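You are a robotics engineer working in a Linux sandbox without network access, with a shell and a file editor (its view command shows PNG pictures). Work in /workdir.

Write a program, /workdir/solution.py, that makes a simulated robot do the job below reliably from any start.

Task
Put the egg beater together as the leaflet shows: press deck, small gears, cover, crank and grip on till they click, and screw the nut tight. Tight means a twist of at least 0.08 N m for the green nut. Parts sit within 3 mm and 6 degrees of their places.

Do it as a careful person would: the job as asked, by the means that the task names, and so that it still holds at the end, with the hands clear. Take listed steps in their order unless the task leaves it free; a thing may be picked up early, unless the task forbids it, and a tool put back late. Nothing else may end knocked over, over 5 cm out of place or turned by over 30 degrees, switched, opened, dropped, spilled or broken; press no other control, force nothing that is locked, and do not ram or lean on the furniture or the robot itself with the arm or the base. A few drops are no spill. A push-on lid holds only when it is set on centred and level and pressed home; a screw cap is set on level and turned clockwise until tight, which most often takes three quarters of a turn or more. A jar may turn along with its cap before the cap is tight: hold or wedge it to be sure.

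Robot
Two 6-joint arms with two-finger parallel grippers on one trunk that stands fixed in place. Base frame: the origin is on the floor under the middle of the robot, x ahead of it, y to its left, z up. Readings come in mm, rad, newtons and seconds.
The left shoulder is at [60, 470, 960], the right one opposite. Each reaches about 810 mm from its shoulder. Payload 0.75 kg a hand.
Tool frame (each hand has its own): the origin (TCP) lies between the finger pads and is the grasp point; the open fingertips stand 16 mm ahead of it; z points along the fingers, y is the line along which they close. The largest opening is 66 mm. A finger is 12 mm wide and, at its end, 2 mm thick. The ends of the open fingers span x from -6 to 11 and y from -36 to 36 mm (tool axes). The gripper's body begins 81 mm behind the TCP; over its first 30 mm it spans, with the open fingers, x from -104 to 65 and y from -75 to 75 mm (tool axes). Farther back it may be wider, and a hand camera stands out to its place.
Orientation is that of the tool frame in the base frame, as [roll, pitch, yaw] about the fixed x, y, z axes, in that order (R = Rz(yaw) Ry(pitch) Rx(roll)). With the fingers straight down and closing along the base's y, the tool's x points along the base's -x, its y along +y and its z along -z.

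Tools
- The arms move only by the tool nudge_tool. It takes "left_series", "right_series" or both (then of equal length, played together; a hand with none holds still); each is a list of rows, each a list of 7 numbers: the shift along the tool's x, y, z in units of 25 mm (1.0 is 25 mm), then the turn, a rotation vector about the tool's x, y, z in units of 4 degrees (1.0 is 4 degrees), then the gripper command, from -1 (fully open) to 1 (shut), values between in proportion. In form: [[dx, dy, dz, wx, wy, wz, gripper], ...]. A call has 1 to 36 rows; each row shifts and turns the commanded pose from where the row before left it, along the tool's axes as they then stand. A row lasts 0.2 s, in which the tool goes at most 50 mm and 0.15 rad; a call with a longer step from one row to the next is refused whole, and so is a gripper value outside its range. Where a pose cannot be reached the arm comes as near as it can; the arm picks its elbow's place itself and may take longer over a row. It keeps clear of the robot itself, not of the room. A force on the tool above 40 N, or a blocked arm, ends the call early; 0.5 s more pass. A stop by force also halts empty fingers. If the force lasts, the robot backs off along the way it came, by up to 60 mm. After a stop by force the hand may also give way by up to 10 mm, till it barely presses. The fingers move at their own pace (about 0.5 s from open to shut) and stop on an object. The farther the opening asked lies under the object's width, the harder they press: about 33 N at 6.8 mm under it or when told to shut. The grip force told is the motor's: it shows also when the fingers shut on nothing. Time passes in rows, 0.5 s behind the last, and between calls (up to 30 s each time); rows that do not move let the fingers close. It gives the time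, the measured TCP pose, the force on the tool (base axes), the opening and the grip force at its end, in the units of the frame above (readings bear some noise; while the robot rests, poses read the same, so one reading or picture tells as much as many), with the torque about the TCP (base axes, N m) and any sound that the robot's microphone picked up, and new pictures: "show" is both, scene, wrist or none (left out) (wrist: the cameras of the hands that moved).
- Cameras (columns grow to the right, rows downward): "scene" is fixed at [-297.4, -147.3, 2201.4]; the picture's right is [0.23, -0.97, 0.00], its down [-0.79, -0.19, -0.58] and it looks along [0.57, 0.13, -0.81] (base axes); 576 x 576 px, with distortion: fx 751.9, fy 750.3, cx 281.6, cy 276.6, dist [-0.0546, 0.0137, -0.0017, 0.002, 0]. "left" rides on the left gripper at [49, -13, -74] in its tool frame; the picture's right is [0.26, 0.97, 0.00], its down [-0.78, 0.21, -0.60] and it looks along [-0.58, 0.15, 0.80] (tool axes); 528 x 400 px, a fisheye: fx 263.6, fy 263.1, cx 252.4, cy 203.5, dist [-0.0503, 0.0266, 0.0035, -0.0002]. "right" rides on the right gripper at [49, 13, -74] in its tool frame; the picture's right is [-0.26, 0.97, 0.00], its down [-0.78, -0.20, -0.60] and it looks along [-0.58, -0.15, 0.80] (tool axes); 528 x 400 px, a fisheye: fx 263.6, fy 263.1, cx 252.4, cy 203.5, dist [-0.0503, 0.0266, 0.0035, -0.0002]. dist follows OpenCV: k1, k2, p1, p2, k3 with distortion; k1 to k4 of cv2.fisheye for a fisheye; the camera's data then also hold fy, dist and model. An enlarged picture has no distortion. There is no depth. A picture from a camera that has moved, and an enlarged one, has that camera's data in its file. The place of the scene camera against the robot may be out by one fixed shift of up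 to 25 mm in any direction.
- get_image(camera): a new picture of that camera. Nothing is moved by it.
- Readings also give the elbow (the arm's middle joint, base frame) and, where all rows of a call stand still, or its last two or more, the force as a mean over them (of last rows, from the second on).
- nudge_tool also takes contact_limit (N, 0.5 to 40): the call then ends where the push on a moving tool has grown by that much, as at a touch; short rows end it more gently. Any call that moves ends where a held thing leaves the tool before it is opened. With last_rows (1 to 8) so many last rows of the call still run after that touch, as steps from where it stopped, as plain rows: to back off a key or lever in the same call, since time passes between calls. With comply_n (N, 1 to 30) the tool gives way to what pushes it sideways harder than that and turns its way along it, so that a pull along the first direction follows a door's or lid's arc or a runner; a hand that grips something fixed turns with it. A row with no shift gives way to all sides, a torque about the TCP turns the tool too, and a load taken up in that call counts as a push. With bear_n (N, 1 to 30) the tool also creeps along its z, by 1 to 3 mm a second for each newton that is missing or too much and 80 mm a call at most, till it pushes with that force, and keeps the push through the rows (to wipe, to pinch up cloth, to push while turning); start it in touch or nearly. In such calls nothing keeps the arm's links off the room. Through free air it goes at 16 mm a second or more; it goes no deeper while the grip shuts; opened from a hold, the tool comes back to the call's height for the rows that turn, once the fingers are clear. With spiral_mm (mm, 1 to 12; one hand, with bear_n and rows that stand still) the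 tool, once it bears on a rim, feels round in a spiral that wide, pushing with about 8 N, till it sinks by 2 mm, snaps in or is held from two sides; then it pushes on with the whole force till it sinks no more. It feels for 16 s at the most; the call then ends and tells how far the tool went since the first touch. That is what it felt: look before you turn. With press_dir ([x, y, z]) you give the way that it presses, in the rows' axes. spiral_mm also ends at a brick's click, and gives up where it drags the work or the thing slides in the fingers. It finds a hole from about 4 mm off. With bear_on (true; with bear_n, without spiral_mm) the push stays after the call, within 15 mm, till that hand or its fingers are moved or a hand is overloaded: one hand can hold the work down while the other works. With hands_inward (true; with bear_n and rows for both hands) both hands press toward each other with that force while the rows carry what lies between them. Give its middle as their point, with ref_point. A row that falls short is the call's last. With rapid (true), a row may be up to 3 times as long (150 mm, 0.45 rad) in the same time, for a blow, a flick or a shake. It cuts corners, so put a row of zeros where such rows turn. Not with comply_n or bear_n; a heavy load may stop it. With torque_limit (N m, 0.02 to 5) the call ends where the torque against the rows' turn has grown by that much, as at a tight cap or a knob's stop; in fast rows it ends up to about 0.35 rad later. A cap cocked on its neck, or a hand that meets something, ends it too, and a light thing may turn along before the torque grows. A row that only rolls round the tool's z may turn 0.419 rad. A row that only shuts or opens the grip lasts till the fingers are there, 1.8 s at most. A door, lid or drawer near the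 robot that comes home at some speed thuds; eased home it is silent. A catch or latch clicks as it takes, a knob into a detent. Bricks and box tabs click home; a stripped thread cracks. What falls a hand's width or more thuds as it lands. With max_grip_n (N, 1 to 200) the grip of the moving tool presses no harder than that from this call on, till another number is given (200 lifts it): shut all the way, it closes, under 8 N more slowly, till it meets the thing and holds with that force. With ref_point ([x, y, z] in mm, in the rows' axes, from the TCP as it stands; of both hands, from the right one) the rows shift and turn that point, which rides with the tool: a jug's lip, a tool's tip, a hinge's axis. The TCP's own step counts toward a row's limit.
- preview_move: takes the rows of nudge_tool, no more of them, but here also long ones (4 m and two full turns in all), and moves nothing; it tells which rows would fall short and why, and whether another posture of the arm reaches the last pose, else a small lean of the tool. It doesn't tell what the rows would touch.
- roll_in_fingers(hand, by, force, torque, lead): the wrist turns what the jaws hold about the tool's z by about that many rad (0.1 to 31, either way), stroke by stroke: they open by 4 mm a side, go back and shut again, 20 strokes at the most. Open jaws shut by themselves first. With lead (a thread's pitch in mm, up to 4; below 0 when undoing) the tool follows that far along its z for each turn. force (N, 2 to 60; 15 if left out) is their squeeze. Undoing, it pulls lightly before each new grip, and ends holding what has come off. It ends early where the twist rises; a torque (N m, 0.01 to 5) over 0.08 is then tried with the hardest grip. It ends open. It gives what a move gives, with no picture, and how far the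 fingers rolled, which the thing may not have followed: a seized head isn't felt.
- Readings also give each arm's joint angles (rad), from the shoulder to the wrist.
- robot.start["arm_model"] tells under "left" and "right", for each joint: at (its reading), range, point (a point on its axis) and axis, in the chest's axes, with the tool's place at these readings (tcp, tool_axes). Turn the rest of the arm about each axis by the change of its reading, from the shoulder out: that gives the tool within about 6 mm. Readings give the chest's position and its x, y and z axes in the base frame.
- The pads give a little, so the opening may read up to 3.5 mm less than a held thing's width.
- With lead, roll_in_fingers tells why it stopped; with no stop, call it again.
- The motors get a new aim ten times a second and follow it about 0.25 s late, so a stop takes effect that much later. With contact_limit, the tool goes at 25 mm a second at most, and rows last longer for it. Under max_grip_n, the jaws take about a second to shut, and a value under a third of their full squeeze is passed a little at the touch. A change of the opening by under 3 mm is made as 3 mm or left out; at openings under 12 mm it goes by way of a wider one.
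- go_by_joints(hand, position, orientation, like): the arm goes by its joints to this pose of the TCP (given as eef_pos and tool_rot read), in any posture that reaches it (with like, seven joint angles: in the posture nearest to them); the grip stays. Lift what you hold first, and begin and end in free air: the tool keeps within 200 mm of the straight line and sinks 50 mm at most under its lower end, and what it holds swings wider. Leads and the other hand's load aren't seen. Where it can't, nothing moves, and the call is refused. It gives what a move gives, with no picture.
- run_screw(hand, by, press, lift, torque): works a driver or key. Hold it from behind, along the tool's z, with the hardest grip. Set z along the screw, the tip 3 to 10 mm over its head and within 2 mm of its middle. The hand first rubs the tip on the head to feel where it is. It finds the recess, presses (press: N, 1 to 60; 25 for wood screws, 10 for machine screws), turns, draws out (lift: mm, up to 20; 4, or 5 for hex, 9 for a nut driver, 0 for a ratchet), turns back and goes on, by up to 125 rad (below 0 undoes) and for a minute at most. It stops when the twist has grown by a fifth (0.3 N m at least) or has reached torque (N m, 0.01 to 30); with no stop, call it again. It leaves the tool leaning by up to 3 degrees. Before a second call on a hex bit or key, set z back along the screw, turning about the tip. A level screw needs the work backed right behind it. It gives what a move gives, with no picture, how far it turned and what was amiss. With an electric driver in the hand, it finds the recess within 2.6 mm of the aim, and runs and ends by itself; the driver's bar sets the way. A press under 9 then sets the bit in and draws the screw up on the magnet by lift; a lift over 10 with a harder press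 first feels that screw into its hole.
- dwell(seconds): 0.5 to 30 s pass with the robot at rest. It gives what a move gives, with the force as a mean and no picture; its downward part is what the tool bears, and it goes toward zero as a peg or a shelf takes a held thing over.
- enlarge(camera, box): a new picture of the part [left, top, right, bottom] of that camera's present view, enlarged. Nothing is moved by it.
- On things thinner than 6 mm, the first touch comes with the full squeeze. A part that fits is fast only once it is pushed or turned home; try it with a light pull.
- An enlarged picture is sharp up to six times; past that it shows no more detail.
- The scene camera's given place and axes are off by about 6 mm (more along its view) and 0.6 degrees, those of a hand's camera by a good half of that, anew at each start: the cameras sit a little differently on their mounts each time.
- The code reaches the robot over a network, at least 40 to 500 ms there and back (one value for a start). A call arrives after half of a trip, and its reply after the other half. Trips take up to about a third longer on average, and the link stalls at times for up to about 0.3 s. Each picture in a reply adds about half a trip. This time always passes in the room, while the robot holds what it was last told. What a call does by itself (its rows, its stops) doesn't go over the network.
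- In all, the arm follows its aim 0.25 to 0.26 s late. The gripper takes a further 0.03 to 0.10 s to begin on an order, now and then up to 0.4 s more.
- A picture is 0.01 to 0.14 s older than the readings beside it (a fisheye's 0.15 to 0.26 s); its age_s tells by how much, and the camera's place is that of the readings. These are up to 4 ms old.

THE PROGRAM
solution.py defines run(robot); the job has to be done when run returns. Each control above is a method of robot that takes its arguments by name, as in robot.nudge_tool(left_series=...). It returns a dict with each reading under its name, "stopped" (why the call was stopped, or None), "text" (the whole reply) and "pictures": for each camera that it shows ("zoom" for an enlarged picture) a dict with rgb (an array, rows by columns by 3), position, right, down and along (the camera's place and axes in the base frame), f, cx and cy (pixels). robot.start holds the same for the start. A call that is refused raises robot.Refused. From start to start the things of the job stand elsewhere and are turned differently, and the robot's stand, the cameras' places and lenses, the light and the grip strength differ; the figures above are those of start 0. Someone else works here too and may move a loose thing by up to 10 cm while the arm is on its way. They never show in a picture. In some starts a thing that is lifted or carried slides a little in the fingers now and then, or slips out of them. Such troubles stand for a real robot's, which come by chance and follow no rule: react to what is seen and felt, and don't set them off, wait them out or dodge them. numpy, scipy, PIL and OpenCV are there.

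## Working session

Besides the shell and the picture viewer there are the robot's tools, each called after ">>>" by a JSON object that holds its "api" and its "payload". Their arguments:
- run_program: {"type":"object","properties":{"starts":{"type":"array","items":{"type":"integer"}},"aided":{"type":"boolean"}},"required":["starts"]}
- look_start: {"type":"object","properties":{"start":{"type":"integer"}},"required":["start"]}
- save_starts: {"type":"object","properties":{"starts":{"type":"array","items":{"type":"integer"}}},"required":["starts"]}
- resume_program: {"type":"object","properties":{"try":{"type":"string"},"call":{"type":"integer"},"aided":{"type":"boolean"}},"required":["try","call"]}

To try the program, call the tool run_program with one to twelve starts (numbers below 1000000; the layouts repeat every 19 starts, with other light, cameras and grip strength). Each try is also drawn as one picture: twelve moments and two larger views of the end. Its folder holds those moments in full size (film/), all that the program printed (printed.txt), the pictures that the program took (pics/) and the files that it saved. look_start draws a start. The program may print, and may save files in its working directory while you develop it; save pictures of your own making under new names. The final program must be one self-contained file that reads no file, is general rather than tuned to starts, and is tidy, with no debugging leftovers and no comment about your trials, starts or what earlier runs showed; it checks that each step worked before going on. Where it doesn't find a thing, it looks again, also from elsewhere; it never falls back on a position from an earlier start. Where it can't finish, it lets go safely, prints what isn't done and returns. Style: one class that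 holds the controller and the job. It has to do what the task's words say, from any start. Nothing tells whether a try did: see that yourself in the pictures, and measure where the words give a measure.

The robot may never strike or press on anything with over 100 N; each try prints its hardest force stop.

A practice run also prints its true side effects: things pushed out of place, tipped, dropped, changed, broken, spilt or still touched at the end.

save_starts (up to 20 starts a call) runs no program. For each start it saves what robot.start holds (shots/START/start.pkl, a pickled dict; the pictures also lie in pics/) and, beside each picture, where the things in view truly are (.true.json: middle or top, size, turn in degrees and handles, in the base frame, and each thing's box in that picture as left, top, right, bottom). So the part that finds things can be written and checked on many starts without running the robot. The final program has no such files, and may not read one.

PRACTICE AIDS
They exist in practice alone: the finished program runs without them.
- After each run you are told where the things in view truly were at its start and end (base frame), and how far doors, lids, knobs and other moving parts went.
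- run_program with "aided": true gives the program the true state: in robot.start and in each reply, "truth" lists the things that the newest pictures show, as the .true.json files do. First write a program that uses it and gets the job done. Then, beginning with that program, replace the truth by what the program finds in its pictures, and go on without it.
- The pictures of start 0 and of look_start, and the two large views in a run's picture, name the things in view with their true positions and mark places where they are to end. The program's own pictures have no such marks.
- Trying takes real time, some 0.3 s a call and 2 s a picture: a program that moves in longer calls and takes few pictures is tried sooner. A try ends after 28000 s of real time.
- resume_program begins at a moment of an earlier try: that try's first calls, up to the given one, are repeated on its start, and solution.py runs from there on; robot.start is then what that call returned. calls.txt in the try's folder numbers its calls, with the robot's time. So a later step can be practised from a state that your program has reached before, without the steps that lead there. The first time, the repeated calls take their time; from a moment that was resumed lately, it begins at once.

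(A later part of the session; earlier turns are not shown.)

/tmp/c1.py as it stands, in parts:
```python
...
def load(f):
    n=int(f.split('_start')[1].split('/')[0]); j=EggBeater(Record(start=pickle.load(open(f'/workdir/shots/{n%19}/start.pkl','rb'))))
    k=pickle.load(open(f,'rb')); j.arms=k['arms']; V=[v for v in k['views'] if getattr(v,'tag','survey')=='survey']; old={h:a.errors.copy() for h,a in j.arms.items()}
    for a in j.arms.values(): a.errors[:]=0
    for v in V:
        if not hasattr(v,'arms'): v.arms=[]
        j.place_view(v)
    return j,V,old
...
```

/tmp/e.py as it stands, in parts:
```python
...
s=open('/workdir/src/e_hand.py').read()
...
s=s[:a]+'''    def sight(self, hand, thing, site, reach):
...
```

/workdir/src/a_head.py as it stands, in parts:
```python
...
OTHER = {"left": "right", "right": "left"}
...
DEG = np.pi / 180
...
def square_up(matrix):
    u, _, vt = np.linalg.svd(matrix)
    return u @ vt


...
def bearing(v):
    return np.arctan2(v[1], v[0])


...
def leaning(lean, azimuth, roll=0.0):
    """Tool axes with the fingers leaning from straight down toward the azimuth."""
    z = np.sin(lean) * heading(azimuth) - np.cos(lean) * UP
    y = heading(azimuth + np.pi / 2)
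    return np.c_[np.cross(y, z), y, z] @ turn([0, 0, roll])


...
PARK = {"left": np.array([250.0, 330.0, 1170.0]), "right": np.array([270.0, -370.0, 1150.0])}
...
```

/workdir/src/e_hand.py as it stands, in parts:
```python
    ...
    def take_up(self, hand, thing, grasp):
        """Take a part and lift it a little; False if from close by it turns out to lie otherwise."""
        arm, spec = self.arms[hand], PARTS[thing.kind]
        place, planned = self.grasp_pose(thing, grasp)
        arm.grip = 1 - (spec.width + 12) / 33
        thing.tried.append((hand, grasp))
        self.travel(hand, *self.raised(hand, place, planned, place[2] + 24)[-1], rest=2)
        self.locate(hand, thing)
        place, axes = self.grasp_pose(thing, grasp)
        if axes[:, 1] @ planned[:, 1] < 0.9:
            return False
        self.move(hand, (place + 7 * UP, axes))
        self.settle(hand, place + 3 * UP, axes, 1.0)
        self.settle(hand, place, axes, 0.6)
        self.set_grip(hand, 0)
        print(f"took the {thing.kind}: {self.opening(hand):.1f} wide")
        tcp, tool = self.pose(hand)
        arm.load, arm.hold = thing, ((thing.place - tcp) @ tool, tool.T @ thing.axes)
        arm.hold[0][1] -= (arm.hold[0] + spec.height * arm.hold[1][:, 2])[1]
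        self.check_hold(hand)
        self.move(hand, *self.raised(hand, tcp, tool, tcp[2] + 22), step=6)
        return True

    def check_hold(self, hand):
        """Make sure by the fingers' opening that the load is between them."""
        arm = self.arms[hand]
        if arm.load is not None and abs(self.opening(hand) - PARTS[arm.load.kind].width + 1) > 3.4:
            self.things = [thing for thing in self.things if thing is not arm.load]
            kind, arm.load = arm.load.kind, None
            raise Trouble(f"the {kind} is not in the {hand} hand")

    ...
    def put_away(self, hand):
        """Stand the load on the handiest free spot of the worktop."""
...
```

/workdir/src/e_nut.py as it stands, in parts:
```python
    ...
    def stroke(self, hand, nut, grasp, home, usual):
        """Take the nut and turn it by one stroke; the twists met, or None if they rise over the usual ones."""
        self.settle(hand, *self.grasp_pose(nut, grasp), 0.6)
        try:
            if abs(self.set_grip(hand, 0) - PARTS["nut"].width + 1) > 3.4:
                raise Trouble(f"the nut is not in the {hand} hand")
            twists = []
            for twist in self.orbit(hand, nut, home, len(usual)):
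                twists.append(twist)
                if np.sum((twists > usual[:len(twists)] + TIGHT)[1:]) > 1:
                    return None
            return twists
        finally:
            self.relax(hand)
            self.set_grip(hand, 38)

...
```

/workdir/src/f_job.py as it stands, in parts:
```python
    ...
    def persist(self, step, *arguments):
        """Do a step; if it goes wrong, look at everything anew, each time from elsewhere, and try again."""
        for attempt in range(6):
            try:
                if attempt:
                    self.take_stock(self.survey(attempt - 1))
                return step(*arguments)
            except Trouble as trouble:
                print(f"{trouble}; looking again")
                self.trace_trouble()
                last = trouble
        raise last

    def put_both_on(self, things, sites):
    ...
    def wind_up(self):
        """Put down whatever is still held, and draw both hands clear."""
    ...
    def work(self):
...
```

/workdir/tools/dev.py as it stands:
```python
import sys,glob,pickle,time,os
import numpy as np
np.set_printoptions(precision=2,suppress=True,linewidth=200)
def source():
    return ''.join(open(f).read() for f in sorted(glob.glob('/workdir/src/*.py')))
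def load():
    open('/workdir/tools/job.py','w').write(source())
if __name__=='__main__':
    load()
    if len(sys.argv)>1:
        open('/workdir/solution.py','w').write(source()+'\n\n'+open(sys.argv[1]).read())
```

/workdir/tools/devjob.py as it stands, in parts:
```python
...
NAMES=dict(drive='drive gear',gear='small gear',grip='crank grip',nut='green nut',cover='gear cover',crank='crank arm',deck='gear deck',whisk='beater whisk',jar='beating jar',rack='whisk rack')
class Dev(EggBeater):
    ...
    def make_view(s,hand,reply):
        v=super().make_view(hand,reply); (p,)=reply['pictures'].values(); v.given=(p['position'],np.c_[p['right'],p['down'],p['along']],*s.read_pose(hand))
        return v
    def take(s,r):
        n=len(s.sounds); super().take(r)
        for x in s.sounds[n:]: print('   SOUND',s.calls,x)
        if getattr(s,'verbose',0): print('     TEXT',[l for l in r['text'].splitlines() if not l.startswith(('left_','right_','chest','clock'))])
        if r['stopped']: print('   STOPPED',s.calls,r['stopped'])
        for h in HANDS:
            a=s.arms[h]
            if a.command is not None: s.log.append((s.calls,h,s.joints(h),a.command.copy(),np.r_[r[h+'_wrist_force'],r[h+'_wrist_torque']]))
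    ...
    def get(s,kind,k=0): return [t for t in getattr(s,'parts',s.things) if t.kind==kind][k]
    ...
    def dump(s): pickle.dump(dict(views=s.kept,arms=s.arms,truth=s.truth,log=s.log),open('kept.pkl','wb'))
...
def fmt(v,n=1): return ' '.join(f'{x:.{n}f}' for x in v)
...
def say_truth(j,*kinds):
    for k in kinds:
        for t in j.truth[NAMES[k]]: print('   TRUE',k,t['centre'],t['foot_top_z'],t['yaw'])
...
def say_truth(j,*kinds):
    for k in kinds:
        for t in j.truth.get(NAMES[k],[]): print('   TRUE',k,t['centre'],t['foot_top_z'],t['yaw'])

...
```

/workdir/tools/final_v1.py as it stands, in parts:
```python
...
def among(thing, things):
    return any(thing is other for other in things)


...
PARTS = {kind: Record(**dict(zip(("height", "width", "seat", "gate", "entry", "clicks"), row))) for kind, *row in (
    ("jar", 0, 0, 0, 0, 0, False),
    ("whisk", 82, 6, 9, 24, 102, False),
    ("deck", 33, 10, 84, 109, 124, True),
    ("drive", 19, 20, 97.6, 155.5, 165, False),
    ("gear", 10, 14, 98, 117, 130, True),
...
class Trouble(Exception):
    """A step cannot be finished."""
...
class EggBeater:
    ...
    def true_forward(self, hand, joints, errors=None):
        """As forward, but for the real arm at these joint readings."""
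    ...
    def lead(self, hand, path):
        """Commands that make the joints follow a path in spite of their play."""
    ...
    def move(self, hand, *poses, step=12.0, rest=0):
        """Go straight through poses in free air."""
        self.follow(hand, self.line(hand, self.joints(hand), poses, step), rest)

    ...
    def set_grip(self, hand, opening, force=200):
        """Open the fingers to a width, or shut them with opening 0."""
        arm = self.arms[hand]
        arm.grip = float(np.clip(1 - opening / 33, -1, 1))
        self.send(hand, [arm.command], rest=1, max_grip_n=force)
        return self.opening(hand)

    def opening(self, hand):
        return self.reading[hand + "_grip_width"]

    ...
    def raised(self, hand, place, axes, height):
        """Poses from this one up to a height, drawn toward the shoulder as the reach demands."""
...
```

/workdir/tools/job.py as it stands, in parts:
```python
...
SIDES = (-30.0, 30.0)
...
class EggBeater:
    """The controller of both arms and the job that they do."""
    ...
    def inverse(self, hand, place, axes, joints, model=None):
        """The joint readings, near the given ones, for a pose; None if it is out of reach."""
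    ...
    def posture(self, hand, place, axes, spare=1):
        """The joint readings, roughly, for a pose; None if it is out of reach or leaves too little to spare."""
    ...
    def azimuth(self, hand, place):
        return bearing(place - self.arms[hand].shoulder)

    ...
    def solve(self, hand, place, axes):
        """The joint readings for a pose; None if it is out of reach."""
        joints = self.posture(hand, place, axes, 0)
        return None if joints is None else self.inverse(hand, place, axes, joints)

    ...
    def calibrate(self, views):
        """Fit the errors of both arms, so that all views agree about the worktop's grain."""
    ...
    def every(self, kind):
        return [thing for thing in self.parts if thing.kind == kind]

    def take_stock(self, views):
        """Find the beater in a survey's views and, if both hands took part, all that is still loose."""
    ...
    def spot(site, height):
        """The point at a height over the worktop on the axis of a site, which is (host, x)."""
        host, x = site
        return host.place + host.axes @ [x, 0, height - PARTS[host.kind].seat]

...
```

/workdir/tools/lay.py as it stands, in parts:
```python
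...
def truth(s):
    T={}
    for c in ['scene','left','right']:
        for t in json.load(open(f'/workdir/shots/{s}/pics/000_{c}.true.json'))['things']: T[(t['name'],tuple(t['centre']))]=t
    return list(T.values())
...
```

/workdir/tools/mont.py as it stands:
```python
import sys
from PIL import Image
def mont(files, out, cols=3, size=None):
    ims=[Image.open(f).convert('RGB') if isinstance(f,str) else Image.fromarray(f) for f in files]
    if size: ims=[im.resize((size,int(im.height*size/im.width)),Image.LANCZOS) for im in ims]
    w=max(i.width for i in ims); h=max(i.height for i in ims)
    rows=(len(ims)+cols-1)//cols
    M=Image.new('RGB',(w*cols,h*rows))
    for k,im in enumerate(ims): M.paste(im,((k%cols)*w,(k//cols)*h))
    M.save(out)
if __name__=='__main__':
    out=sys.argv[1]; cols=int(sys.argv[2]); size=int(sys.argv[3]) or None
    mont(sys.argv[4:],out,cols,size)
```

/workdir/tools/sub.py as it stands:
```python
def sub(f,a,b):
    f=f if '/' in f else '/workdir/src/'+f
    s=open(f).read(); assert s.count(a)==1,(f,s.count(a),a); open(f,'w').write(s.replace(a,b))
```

View /workdir/v/a.jpg

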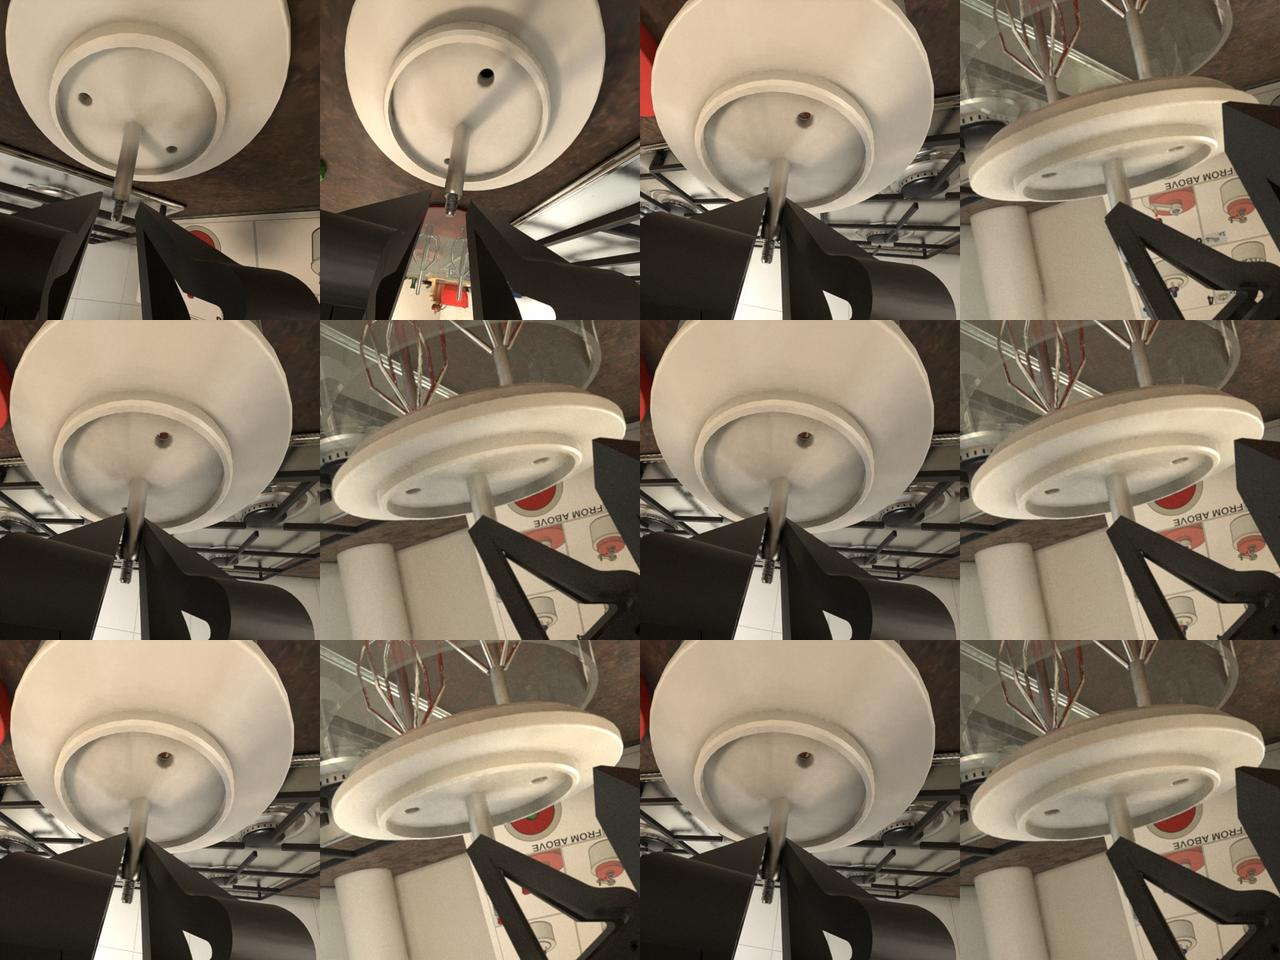

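>>> {"api": "save_starts", "payload": {"starts": [43,46,53]}}

```text
shots/43: start.pkl, pics/000_scene.true.json, pics/000_right.true.json, pics/000_left.true.json
shots/46: start.pkl, pics/000_scene.true.json, pics/000_right.true.json, pics/000_left.true.json
shots/53: start.pkl, pics/000_scene.true.json, pics/000_right.true.json, pics/000_left.true.json
```

```bash
cd /workdir/runs/026_start46; grep -n enlarge calls.txt | sed -n 27,31p; awk '$1>=243 && $1<=275' calls.txt; ls pics/*.png | sed 's/pics.//' | awk '$1>"285" && $1<"330"' | tr '\n' ' '; cat pics/293_zoom.json; ls film; cd /workdir;  python3 tools/mont.py v/a.jpg 3 420 runs/026_start46/pics/293_zoom.png $(ls runs/026_start46/pics/3[0-1]*left.png | head -2) runs/026_start46/pics/381_zoom.png runs/026_start46/film/*343*
```

```text
251:251 353.0 s enlarge
252:252 353.3 s enlarge
258:258 381.4 s enlarge
341:341 503.5 s enlarge
354:354 528.1 s enlarge
243 344.9 s nudge_tool
244 345.8 s nudge_tool
245 346.7 s nudge_tool
246 347.6 s nudge_tool
247 348.6 s nudge_tool
248 349.4 s nudge_tool
249 350.8 s nudge_tool
250 352.8 s nudge_tool
251 353.0 s enlarge
252 353.3 s enlarge
253 371.4 s nudge_tool
254 375.1 s nudge_tool
255 378.4 s nudge_tool
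256 379.3 s go_by_joints
257 381.2 s nudge_tool
258 381.4 s enlarge
259 383.2 s nudge_tool
260 384.1 s nudge_tool
261 385.0 s nudge_tool
262 385.9 s nudge_tool
263 386.8 s nudge_tool
264 387.7 s nudge_tool
265 388.6 s nudge_tool
266 389.5 s nudge_tool
267 390.4 s nudge_tool
268 391.5 s nudge_tool
269 392.4 s nudge_tool
270 393.3 s nudge_tool
271 394.2 s nudge_tool
272 395.1 s nudge_tool
273 396.4 s nudge_tool
274 397.9 s nudge_tool
275 403.0 s nudge_tool
285_zoom.png 286_zoom.png 293_zoom.png 315_left.png 320_left.png 324_left.png 328_left.png {"position": [214.2, -98.8, 964.3], "right": [0.8399, 0.4961, -0.22], "down": [0.2211, 0.0574, 0.9735], "along": [0.4957, -0.8664, -0.0614], "f": 918.0, "cx": 158.7, "cy": 747.6, "age_s": 0.183}00_0s.png
01_37s.png
02_74s.png
03_127s.png
04_177s.png
05_247s.png
06_343s.png
07_483s.png
08_667s.png
09_780s.png
10_911s.png
11_1014s.png
```

```bash
cd /workdir/runs/026_start46; awk '$1>=275 && $1<=283' calls.txt
```

```text
275 403.0 s nudge_tool
276 405.3 s nudge_tool
277 406.2 s go_by_joints
278 407.7 s nudge_tool
279 407.9 s get_image
280 409.8 s nudge_tool
281 410.7 s go_by_joints
282 412.2 s nudge_tool
283 412.4 s get_image
```

View /workdir/v/a.jpg

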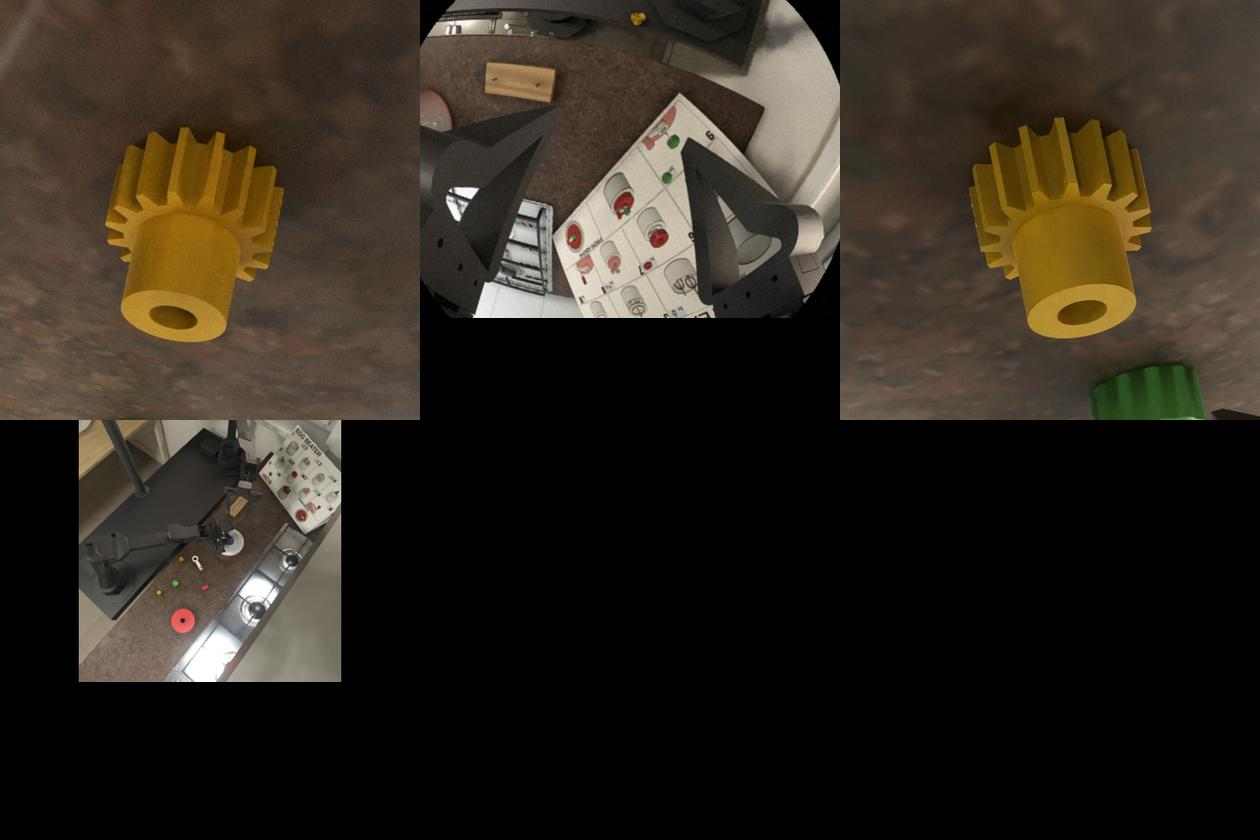

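```bash
cd /workdir; export OMP_NUM_THREADS=1; cat > tools/replay.py <<'E'
"""rebuild views of a run of the final file from its saved pictures (joints by IK from the camera's given pose)"""
import sys,json,os; sys.path.insert(0,'/workdir/tools')
from devjob import *
class Off(Dev):
    def show(s,tag,views,things,found):
        print(tag,things[0].kind,fmt(things[0].place),'tilt',fmt(things[0].axes[:2,2]/DEG),'yaw',round(bearing(things[0].axes[:,0])/DEG,1),'found',' '.join('%d/%d'%tuple(x) for x in np.reshape(found,(-1,2))))
def start(n):
    st=pickle.load(open(f'/workdir/shots/{n}/start.pkl','rb')); j=Off(Record(start=st)); return j
def joints_of(j,hand,d):
    A=square_up(np.c_[d['right'],d['down'],d['along']]); m=j.arms[hand].mount; R=A@m[1].T; p=np.array(d['position'])-R@m[0]
    e=j.arms[hand].errors; j.arms[hand].errors=0*e; q=j.posture(hand,p,R,-1); j.arms[hand].errors=e
    return None if q is None else j.inverse(hand,p,R,q,j.forward)
def view(j,path,hand=None,opening=66,other=None):
    d=json.load(open(path[:-4]+'.json')); hand=hand or path[:-4].split('_')[-1]; q=joints_of(j,hand,d)
    j.arms[hand].joints=q; j.reading[hand+'_grip_width']=opening
    d['rgb']=np.array(Image.open(path).convert('RGB'))
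    if 'zoom' in path: d['dist']=None
    v=EggBeater.make_view(j,hand,dict(text='',pictures={hand:d})); return v
def survey(j,d,lo,hi):
    V=[]
    for p in sorted(glob.glob(d+'pics/*_left.png')+glob.glob(d+'pics/*_right.png')):
        if lo<=int(os.path.basename(p)[:3])<=hi:
            h=p[:-4].split('_')[-1]; o=OTHER[h]; j.arms[o].joints=j.solve(o,PARK[o],leaning(10*DEG,j.azimuth(o,PARK[o]))); V.append(view(j,p))
    return V
E
cat > /tmp/r43.py <<'E'
import sys; sys.path.insert(0,'/workdir/tools')
from replay import *
d='/workdir/runs/026_start43/'; j=start(43); V=survey(j,d,1,65); j.calibrate(V); j.take_stock(V)
pickle.dump((j.arms,j.parts,j.things,j.built,j.area),open('/tmp/r43.pkl','wb'))
V=survey(j,d,170,246); pickle.dump(V,open('/tmp/r43v.pkl','wb'))
jar=j.built[0]
for w,x in zip(j.every('whisk'),SIDES): w.place=j.spot((jar,x),9); j.built.append(w)
EggBeater.take_stock(j,V)
pickle.dump((j.arms,j.parts,j.things,j.built,j.area),open('/tmp/r43b.pkl','wb'))
for t in j.things: print(t.kind,fmt(t.place),round(bearing(t.axes[:,0])/DEG,1))
E
cd /tmp && time python3 r43.py 2>&1 | grep -v ^pin
```

```text
calibrated: shared 1398 all 4898 median 0.45
jar 463.5 91.5 900.1 -34.9
whisk 438.9 108.7 909.1 -117.2
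whisk 488.1 74.4 909.1 -122.2
deck 431.1 276.5 900.1 86.0
cover 439.5 -95.2 899.8 -1.2
rack 299.3 331.6 899.9 -67.1
crank 334.4 -23.1 899.8 -113.1
drive 371.8 -259.2 900.0 4.2
gear 471.3 -188.7 900.1 -2.8
gear 383.6 -197.0 900.0 -1.0
nut 294.1 172.9 900.1 -0.9
grip 296.7 -156.1 909.2 -107.6
real	0m49.022s
user	0m48.380s
sys	0m0.682s
```

```bash
cd /workdir; for f in runs/0{19,20,21,22,23,24}_start*/log.txt; do grep -H -B4 -A1 'not in the' $f | cut -c1-170 | sed 's/runs.//;s/.log.txt//'; done | head -80; grep -h '^took' runs/02[34]*/log.txt | awk '{print $3,$4}' | sort | awk '{a[$1]=a[$1]" "$2} END{for(k in a) print k,a[k]}'
```

```text
021_start1-PLAN deck left [ 50. -80.   0.] 40 -1.0
021_start1-[143] s023_locate_deck 503.5 182.7 899.8 tilt 0.0 0.0 yaw 40.1 found 481/551
021_start1-took the deck: 9.0 wide
021_start1-   STOPPED 149 stopped in row 4 (left hand): the held thing left the tool; the commanded pose is now the measured one
021_start1:the deck is not in the left hand; looking again
021_start1-TROUBLE at call 149 clock 217.7
021_start12-PLAN cover right [45. 50.  0.] 64.4 -0.6
021_start12-[339] s039_locate_cover 461.4 -185.2 899.6 tilt 0.0 0.0 yaw -1.2 found 375/436
021_start12-took the cover: 30.9 wide
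021_start12-   STOPPED 345 stopped in row 4 (right hand): the held thing left the tool; the commanded pose is now the measured one
021_start12:the cover is not in the right hand; looking again
021_start12-TROUBLE at call 345 clock 511.1
022_start0-[55] s015_locate_whisk 389.3 163.1 913.4 tilt -0.1 -0.0 yaw 72.9 found 267/330
022_start0-took the whisk: 4.8 wide
022_start0-   SOUND 62 heard: thud
022_start0-   STOPPED 62 stopped in row 13 (left hand): the held thing left the tool; the commanded pose is now the measured one
022_start0:the whisk is not in the left hand; looking again
022_start0-TROUBLE at call 62 clock 128.1
024_start32-PLAN deck left [ 45. -30.   0.] 40 -0.1
024_start32-[172] s025_locate_deck 465.1 195.8 900.9 tilt 0.0 0.0 yaw -64.2 found 514/575
024_start32-took the deck: 8.6 wide
024_start32-   STOPPED 179 stopped in row 5 (left hand): the held thing left the tool; the commanded pose is now the measured one
024_start32:the deck is not in the left hand; looking again
024_start32-TROUBLE at call 179 clock 267.5
whisk:  4.3 4.3 4.3 4.4 4.4 4.4 4.4 4.4 4.4 4.5 4.5 4.6 4.6 4.6 4.6 4.6 4.7 4.7 4.7 4.8
grip:  15.7 15.8 15.8 16.0 16.2 16.4 16.4 16.4 16.8 16.9 17.2
deck:  8.6 8.6 8.6 8.6 8.8 8.8 8.8 8.8 8.8 8.8 9.0
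cover:  30.2 30.3 30.3 30.4 30.4 30.4 30.8 30.8 30.8 31.0
nut:  24.4 24.5 24.5 24.5 24.5 24.6 24.8 24.8 25.0 25.0 25.0
gear:  12.1 12.1 12.1 12.1 12.2 12.2 12.2 12.5 12.5 12.6 12.6 12.6 12.6 12.8 12.8 12.8 12.8 12.9 12.9 12.9 13.0
crank:  26.1 26.1 26.2 26.2 26.3 26.4 26.4 26.6 26.7 26.8 26.9 26.9 26.9 26.9
drive:  17.6 17.8 17.8 18.0 18.0 18.3 18.5 18.5 18.7 18.8grep: runs/019_start*/log.txt: No such file or directory
```

```bash
cd /workdir; grep -v '^ *\(sink\|tw\)' runs/022_start0/log.txt | cut -c1-170 | sed -n 14,70p; cat tools/dry.py
```

```text
[51] s012_pin_nut 395.5 -158.9 900.0 tilt 0.0 0.0 yaw 0.2 found 38/67 38/60 29/53 29/44
[51] s013_pin_grip 498.7 -281.7 900.0 tilt 0.0 0.0 yaw 0.1 found 30/62 5/46 25/46 19/38
[51] s014_pin_grip 490.2 -286.3 909.1 tilt 52.1 23.6 yaw 24.4 found 41/61 28/48 33/44 28/40
PLAN whisk left [ 60. -30.   0.] 93 -0.7
[55] s015_locate_whisk 389.3 163.1 913.4 tilt -0.1 -0.0 yaw 72.9 found 267/330
took the whisk: 4.8 wide
   SOUND 62 heard: thud
   STOPPED 62 stopped in row 13 (left hand): the held thing left the tool; the commanded pose is now the measured one
the whisk is not in the left hand; looking again
TROUBLE at call 62 clock 128.1
[126] s016_pin_jar 550.4 29.0 900.4 tilt 0.0 0.0 yaw 89.3 found 226/361 190/336 169/260 187/283 95/148 104/142 165/246
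[126] s017_pin_jar 550.3 29.0 900.5 tilt 0.0 0.0 yaw 89.1 found 221/361 199/336 172/260 191/283 102/147 108/142 170/246
[126] s018_pin_deck 547.5 206.6 900.0 tilt 0.0 0.0 yaw 0.6 found 197/250 141/184 115/144 163/201 117/150 87/143
[126] s019_pin_cover 570.4 -185.0 900.0 tilt 0.0 0.0 yaw -2.5 found 173/209 144/167 160/181 135/154 135/148 129/137 127/142
[126] s020_pin_rack 398.2 201.4 899.6 tilt 0.0 0.0 yaw 71.8 found 66/69 66/69 57/63 40/44 55/58 47/50 45/46
[126] s021_pin_whisk 394.0 162.9 913.6 tilt 0.0 0.0 yaw 78.8 found 28/142 30/134 21/141 18/83 26/94 37/95
[126] s022_pin_whisk 410.7 237.3 913.7 tilt 0.0 0.0 yaw 74.8 found 80/124 73/129 72/129 81/121 46/85
[126] s023_pin_whisk 390.9 165.5 913.5 tilt 0.0 0.0 yaw 47.6 found 31/132 45/140 17/132 21/92 17/99 32/107
[126] s024_pin_crank 420.3 42.4 900.1 tilt 0.0 0.0 yaw -122.7 found 55/66 73/82 55/71 66/74 46/67 48/57 39/54
[126] s025_pin_drive 564.1 -330.5 900.1 tilt 0.0 0.0 yaw 4.1 found 92/194 59/148 34/83 50/127
[126] s026_pin_gear 405.9 -258.6 900.0 tilt 0.0 0.0 yaw 1.1 found 39/87 26/43 28/51
[126] s027_pin_gear 471.3 -122.2 900.0 tilt 0.0 0.0 yaw 2.7 found 37/74 41/77 30/67 29/63 25/63 23/55
[126] s028_pin_gear 471.3 -122.2 900.0 tilt 0.0 0.0 yaw 2.9 found 35/74 40/77 30/67 27/63 25/63 23/55
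[126] s029_pin_nut 395.5 -158.8 900.0 tilt 0.0 0.0 yaw 1.2 found 37/55 34/67 38/60 31/53 27/45
[126] s030_pin_grip 498.4 -281.8 900.0 tilt 0.0 0.0 yaw -0.4 found 31/62 5/46 27/46 19/38 5/30
[126] s031_pin_grip 490.3 -286.3 909.1 tilt 52.0 24.0 yaw 24.8 found 41/61 30/48 33/44 28/40 22/33
PLAN whisk left [ 55. -50.   0.] 93 -0.7
[130] s032_locate_whisk 411.6 237.0 913.4 tilt 0.1 -0.2 yaw 71.6 found 254/331
took the whisk: 4.4 wide
[144] s033_sight_whisk 548.5 -2.6 1001.9 tilt 0.7 -0.2 yaw 84.9 found 322/394 201/273 46/91 253/427
[148] s034_sight_whisk 549.5 -0.2 927.5 tilt -0.7 0.6 yaw 85.5 found 310/392 290/451 275/393 341/659
[169] s035_sight_whisk 551.5 -2.0 906.0 tilt -0.8 0.6 yaw 84.8 found 331/424 310/488 337/393 388/820
home? [ 0.9 -0.1 -0.6]
DONE whisk clock 289.5 calls 169
   TRUE whisk [546.0, -6.0, 963.0] [909.0, 1017.0] -95.0
   TRUE whisk [438.0, 127.0, 920.0] [895.0, 945.0] -141.0
   TRUE jar [547.0, 24.0, 946.0] [900.0, 992.0] 88.0
the whisk is not seen; looking again
TROUBLE at call 169 clock 289.5
[234] s036_pin_jar 550.5 29.2 900.4 tilt -0.5 -0.5 yaw 85.8 found 292/478 238/454 189/359 223/379 94/151 127/225 195/324
[234] s037_pin_jar 550.4 29.2 900.4 tilt -0.5 -0.5 yaw 86.8 found 307/481 237/456 198/361 230/382 100/150 134/224 197/324
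[234] s038_pin_deck 547.3 206.8 900.0 tilt 0.0 0.0 yaw -0.6 found 194/251 149/194 119/143 155/201 114/149
[234] s039_pin_cover 570.4 -185.0 900.0 tilt 0.0 0.0 yaw -2.5 found 174/209 155/176 160/181 129/144 136/148 129/137 124/141
[234] s040_pin_rack 398.1 202.3 899.5 tilt 0.0 0.0 yaw 72.1 found 68/69 68/69 60/63 40/41 57/58 48/50 45/46
[234] s041_pin_whisk 390.2 166.9 913.5 tilt 0.0 0.0 yaw 77.5 found 24/61 26/143 36/136 19/141 31/94 8/91 26/95
[234] s042_pin_whisk 411.4 241.2 913.5 tilt 0.0 0.0 yaw 73.0 found 22/123 18/131 18/130 22/101 31/121 16/85
[234] s043_pin_crank 420.4 42.6 899.9 tilt 0.0 0.0 yaw -122.7 found 62/72 71/82 52/71 66/74 51/67 48/57 42/54
[234] s044_pin_drive 564.6 -330.3 900.1 tilt 0.0 0.0 yaw -2.1 found 82/174 59/138 33/88 55/129
[234] s045_pin_gear 406.0 -259.0 900.0 tilt 0.0 0.0 yaw 4.1 found 42/88 23/40 22/52
[234] s046_pin_gear 471.1 -122.6 900.0 tilt 0.0 0.0 yaw -0.4 found 14/21 38/75 38/76 35/68 31/64 26/64 18/45
[234] s047_pin_gear 406.0 -259.1 900.0 tilt 0.0 0.0 yaw 4.7 found 42/88 24/41 23/52
[234] s048_pin_nut 395.4 -158.9 900.0 tilt 0.0 0.0 yaw 1.4 found 23/37 39/67 38/60 30/53 29/45
[234] s049_pin_grip 498.5 -281.7 900.0 tilt 0.0 0.0 yaw -0.2 found 28/62 6/46 24/42 20/38 4/29
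[234] s050_pin_grip 490.2 -286.1 909.1 tilt 52.2 23.3 yaw 24.1 found 42/62 27/48 33/44 28/40 23/32
the whisk is not seen; looking again
TROUBLE at call 234 clock 386.9
[296] s051_pin_jar 550.6 29.4 900.4 tilt -0.5 -0.5 yaw 87.2 found 291/487 225/472 196/313 244/379 148/268 152/293 161/277
"""kinematic dry run of the planner on true layouts: dry.py LAYOUTS [seed]; seed>0 moves parts about"""
import sys,json; sys.path.insert(0,'/workdir/tools')
from devjob import *
class Dry(EggBeater):
    def __init__(s,n,seed):
        st=pickle.load(open(f'/workdir/shots/{n}/start.pkl','rb')); s.rng=rng=np.random.default_rng(seed*100+n)
        super().__init__(Record(start=st)); s.reading=dict(st); s.notes=[]; s.worst=99
        T=json.load(open(f'/workdir/shots/{n}/pics/000_scene.true.json')); T=T if isinstance(T,list) else T['things']
        for h in ('left','right'):
            for t in json.load(open(f'/workdir/shots/{n}/pics/000_{h}.true.json')): 
                if not isinstance(t,str) and not any(o['name']==t['name'] and o['centre']==t['centre'] for o in T): T.append(t)
        s.truth={}; Dev.note_truth(s,T); s.get=lambda k,i=0:[t for t in s.things if t.kind==k][i]
        parts=s.parts; Dev.from_truth(s); s.parts=list(s.things)
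        d=s.get('deck').place; dial=[t for t in T if 'dial' in t['name'] and 'pivot' in t]
        front=dial[0]['pivot'][0]-3 if dial else FRONT[n]
        s.area=Record(front=front,back=front+308,left=d[1]+.4*d[0]+172)
        for a in s.arms.values():
            a.errors=rng.normal(size=len(ERROR_SPREAD))*ERROR_SPREAD*0.5; a.command=a.joints.copy()
        if 'fallen' in sys.argv:
            t=s.get('whisk')
            for _ in range(2000):
                c=np.r_[rng.uniform([s.area.front,-50],[s.area.back,300]),TOP+18.6]; R=turn(rng.uniform(0,7)*UP)@turn([0,93*DEG,0])@turn([0,0,np.pi/6]); g=part('whisk',c-54*R[:,2],R); P=part_points(g)
                if s.inside(P,0).all() and min(distance_to(o,P).min() for o in s.things if o is not t)>2: t.place,t.axes=g.place,g.axes; s.notes.append(f'({c[0]:.0f},{c[1]:.0f}@{bearing(R[:,2])/DEG:.0f})'); break
        elif seed:
            for t in s.things:
                if t.kind in('deck','cover','crank','drive','gear','nut','grip') and rng.random()<0.6:
                    for _ in range(200):
                        g=part(t.kind,t.place,t.axes); displace(g,rng.uniform(30,100)*heading(rng.uniform(0,7)),rng.uniform(-1,1)*(3.14 if t.kind!='deck' else .5)*UP,middle(t)); P=part_points(g)
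                        if s.inside(P,0).all() and min(distance_to(o,P*[1,1,0]+(TOP+3)*UP).min() for o in s.things if o is not t and o.kind!='whisk')>25: t.place,t.axes=g.place,g.axes; break
    def take(s,r):
        if not hasattr(s,'notes'): return super().take(r)
        for h,a in s.arms.items():
            if a.load is not None:
                tcp,tool=s.pose(h); a.load.place,a.load.axes=tcp+tool@a.hold[0],tool@a.hold[1]
    def synchronise(s,h,c): pass
    def lags(s,h,q): return np.zeros((2,6))
    def bend(s,h,q,p): return 0
    def learn_play(s,*a): pass
    def send(s,h,commands,rest=0,**o):
        a=s.arms[h]; a.joints=a.command=commands[-1]
        w=33*(1-a.grip)
        s.reading[h+'_grip_width']=w if w>1 else PARTS[s.current.kind].width-1
        s.take(None); return True
    def locate(s,h,t): s.current=t
    def sight(s,*a): pass
    def gauge(s,h,nut,site): s.current=nut; return 0
    def stroke(s,*a):
        s.nb=getattr(s,'nb',0)+1; r=super().stroke(*a); return r if s.nb<3 else None
    def sink(s,h,place,axes,force,gate=5): s.move(h,(place,axes)); s.sounds.append('snap'); return 0
    def survey(s,*a):
        for h in HANDS: s.park(h)
    def take_stock(s,v): pass
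    def trace_trouble(s):
        s.ntrouble=getattr(s,'ntrouble',0)+1
        if DEBUG: traceback.print_exc()
        if s.ntrouble>3: raise RuntimeError('too many')
    def plan(s,t,g):
        w=super().plan(t,g); s.notes.append(f"{t.kind}{w.hand[0].upper()}{'' if w.goal.rise else '*'}{w.ease:.0f}"); return w
    def put_on(s,t,site):
        if 'fallen' in sys.argv and t.kind=='deck': raise StopIteration
        super().put_on(t,site)
    def plan_twist(s,*a):
        h,g=super().plan_twist(*a); s.notes.append(f'twist{h[0].upper()}{g[0][0]/DEG:.0f}/{10*len(g)-10}'); return h,g
FRONT={}
DEBUG='v' in sys.argv
if __name__=='__main__':
    import io,contextlib
    seeds=eval(sys.argv[2]) if len(sys.argv)>2 else [0]
    for seed in seeds:
      for n in eval(sys.argv[1]):
        j=Dry(n,seed); t0=time.time(); buf=io.StringIO()
        with contextlib.redirect_stdout(buf):
            try:
                for h in HANDS: j.park(h)
                j.assemble()
                for h in HANDS: j.park(h)
            except StopIteration: pass
            except Exception as e: print('FAILED again',repr(e)); DEBUG and traceback.print_exc()
        print(n,seed,f'{time.time()-t0:.0f}s',' '.join(j.notes),*['\n     '+l for l in buf.getvalue().splitlines() if 'again' in l],flush=True)
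```

```bash
cd /workdir; export OMP_NUM_THREADS=1; python3 - <<'E'
import sys; sys.path.insert(0,'tools')
from sub import sub
sub('e_hand.py','''        self.set_grip(hand, 0)
        print(f"took the {thing.kind}: {self.opening(hand):.1f} wide")
''','''        self.pinch(hand, thing)
        print(f"took the {thing.kind}: {self.opening(hand):.1f} wide")
''')
sub('e_hand.py','''        self.check_hold(hand)
        self.move(hand, *self.raised(hand, tcp, tool, tcp[2] + 22), step=6)
        return True
''','''        self.move(hand, *self.raised(hand, tcp, tool, tcp[2] + 22), step=6)
        return True

    def pinch(self, hand, thing):
        """Shut the fingers on a part, and open them again if their opening is not the part's width."""
        width = PARTS[thing.kind].width
        if abs(self.set_grip(hand, 0) - width + 1.5) > 2.8:
            self.set_grip(hand, width + 12)
            raise Trouble(f"the {hand} hand got no proper hold of the {thing.kind}")
''')
sub('e_hand.py','''        if arm.load is not None and abs(self.opening(hand) - PARTS[arm.load.kind].width + 1) > 3.4:
''','''        if arm.load is not None and self.opening(hand) < 2:
''')
sub('e_hand.py','''raise Trouble(f"the {kind} is not in the {hand} hand")''','''raise Trouble(f"the {kind} has slipped from the {hand} hand")''')
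sub('e_nut.py','''        try:
            if abs(self.set_grip(hand, 0) - PARTS["nut"].width + 1) > 3.4:
                raise Trouble(f"the nut is not in the {hand} hand")
            twists = []
''','''        self.pinch(hand, nut)
        try:
            twists = []
''')
sub('f_job.py','''        """Do a step; if it goes wrong, look at everything anew, each time from elsewhere, and try again."""
        for attempt in range(6):
            try:
                if attempt:
                    self.take_stock(self.survey(attempt - 1))
''','''        """Do a step; if it goes wrong, look at everything anew, each time from elsewhere, and try again.

        Every other time, a part that is still in hand is put down, to be taken afresh.
        """
        for attempt in range(8):
            try:
                if attempt:
                    self.take_stock(self.survey(attempt - 1))
                for hand, arm in self.arms.items():
                    if arm.load is not None and attempt % 2 == 0:
                        self.put_away(hand)
''')
E
python3 tools/dev.py
cat > tools/faultjob.py <<'E'
"""dev experiments: whole or partial jobs with injected drops and forced surveys"""
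from devjob import *
class Faulty(Dev):
    rng=np.random.default_rng(); drops=[]; rows_range=(2,14); stop_after=None; surveys=False
    def follow(s,hand,path,rest=0):
        a=s.arms[hand]
        if a.load is not None and a.load.kind in s.drops and len(path)>5 and getattr(s,'travelling',0):
            s.drops=list(s.drops); s.drops.remove(a.load.kind)
            cmds=s.lead(hand,path); k=min(int(s.rng.integers(*s.rows_range)),len(cmds)-1)
            rows=s.rows(hand,cmds[:k]); a.grip=float(1-(s.opening(hand)+5)/33); rows+=s.rows(hand,(cmds[k:]+cmds[-1:]*3)[:2])
            p=s.true_forward(hand,path[min(k+1,len(path)-1)]); print('LETGO',a.load.kind,'row',k,'of',len(cmds),'at',fmt(p[0]+p[1]@a.hold[0],0)); kind=a.load.kind
            for i in range(0,len(rows),36): s.take(s.robot.nudge_tool(**{hand+'_series':rows[i:i+36]}))
            s.take(s.robot.dwell(seconds=0.6)); s.set_grip(hand,0); s.robot.get_image(camera='scene'); tell(s,kind); s.check_hold(hand); raise Trouble('still held')
        super().follow(hand,path,rest)
    def travel(s,*a,**k):
        s.travelling=1
        try: super().travel(*a,**k)
        finally: s.travelling=0
    def trace_trouble(s): print('TROUBLE at call',s.calls,'clock',s.reading['clock'])
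    def persist(s,step,*a):
        super().persist(step,*a)
        if s.surveys and step!=s.tighten:
            V=s.survey(int(s.rng.integers(0,2))); s.robot.get_image(camera='scene'); s.stage(V)
        if a[0].kind==s.stop_after and all(among(t,s.built) for t in s.every(s.stop_after)): raise StopIteration
    def stage(s,V):
        pickle.dump(dict(views=V,arms=s.arms,truth=s.truth,parts=s.parts,things=s.things,built=s.built,area=s.area),open(f'stage{s.calls:04d}.pkl','wb'))
    def take_stock(s,V):
        if s.things: s.robot.get_image(camera='scene'); s.stage(V)
        EggBeater.take_stock(s,V)
def tell(j,kind):
    for t in j.truth.get(NAMES[kind],[]): print('   LANDED',kind,{k:v for k,v in t.items() if k in('centre','foot_top_z','yaw','tilt','on')})
def fault_run(robot,**k):
    out=sys.stdout; sys.stdout=open('log.txt','w',buffering=1); j=Faulty(robot); vars(j).update(k)
    try: j.work(); say_truth(j,*NAMES)
    except StopIteration: print('ENDED as planned'); j.wind_up()
    except Exception: traceback.print_exc(file=sys.stdout)
    finally: j.dump(); sys.stdout.flush(); sys.stdout=out
E
cat tools/stub_dev.py; cat > solution.py <<'E'
import sys; sys.path.insert(0,'/workdir/tools')
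from faultjob import fault_run
def run(robot): fault_run(robot,surveys=True,stop_after='nut')
E
```

```text
import sys; sys.path.insert(0,'/workdir/tools')
from devjob import dev_run
def run(robot): dev_run(robot)
```

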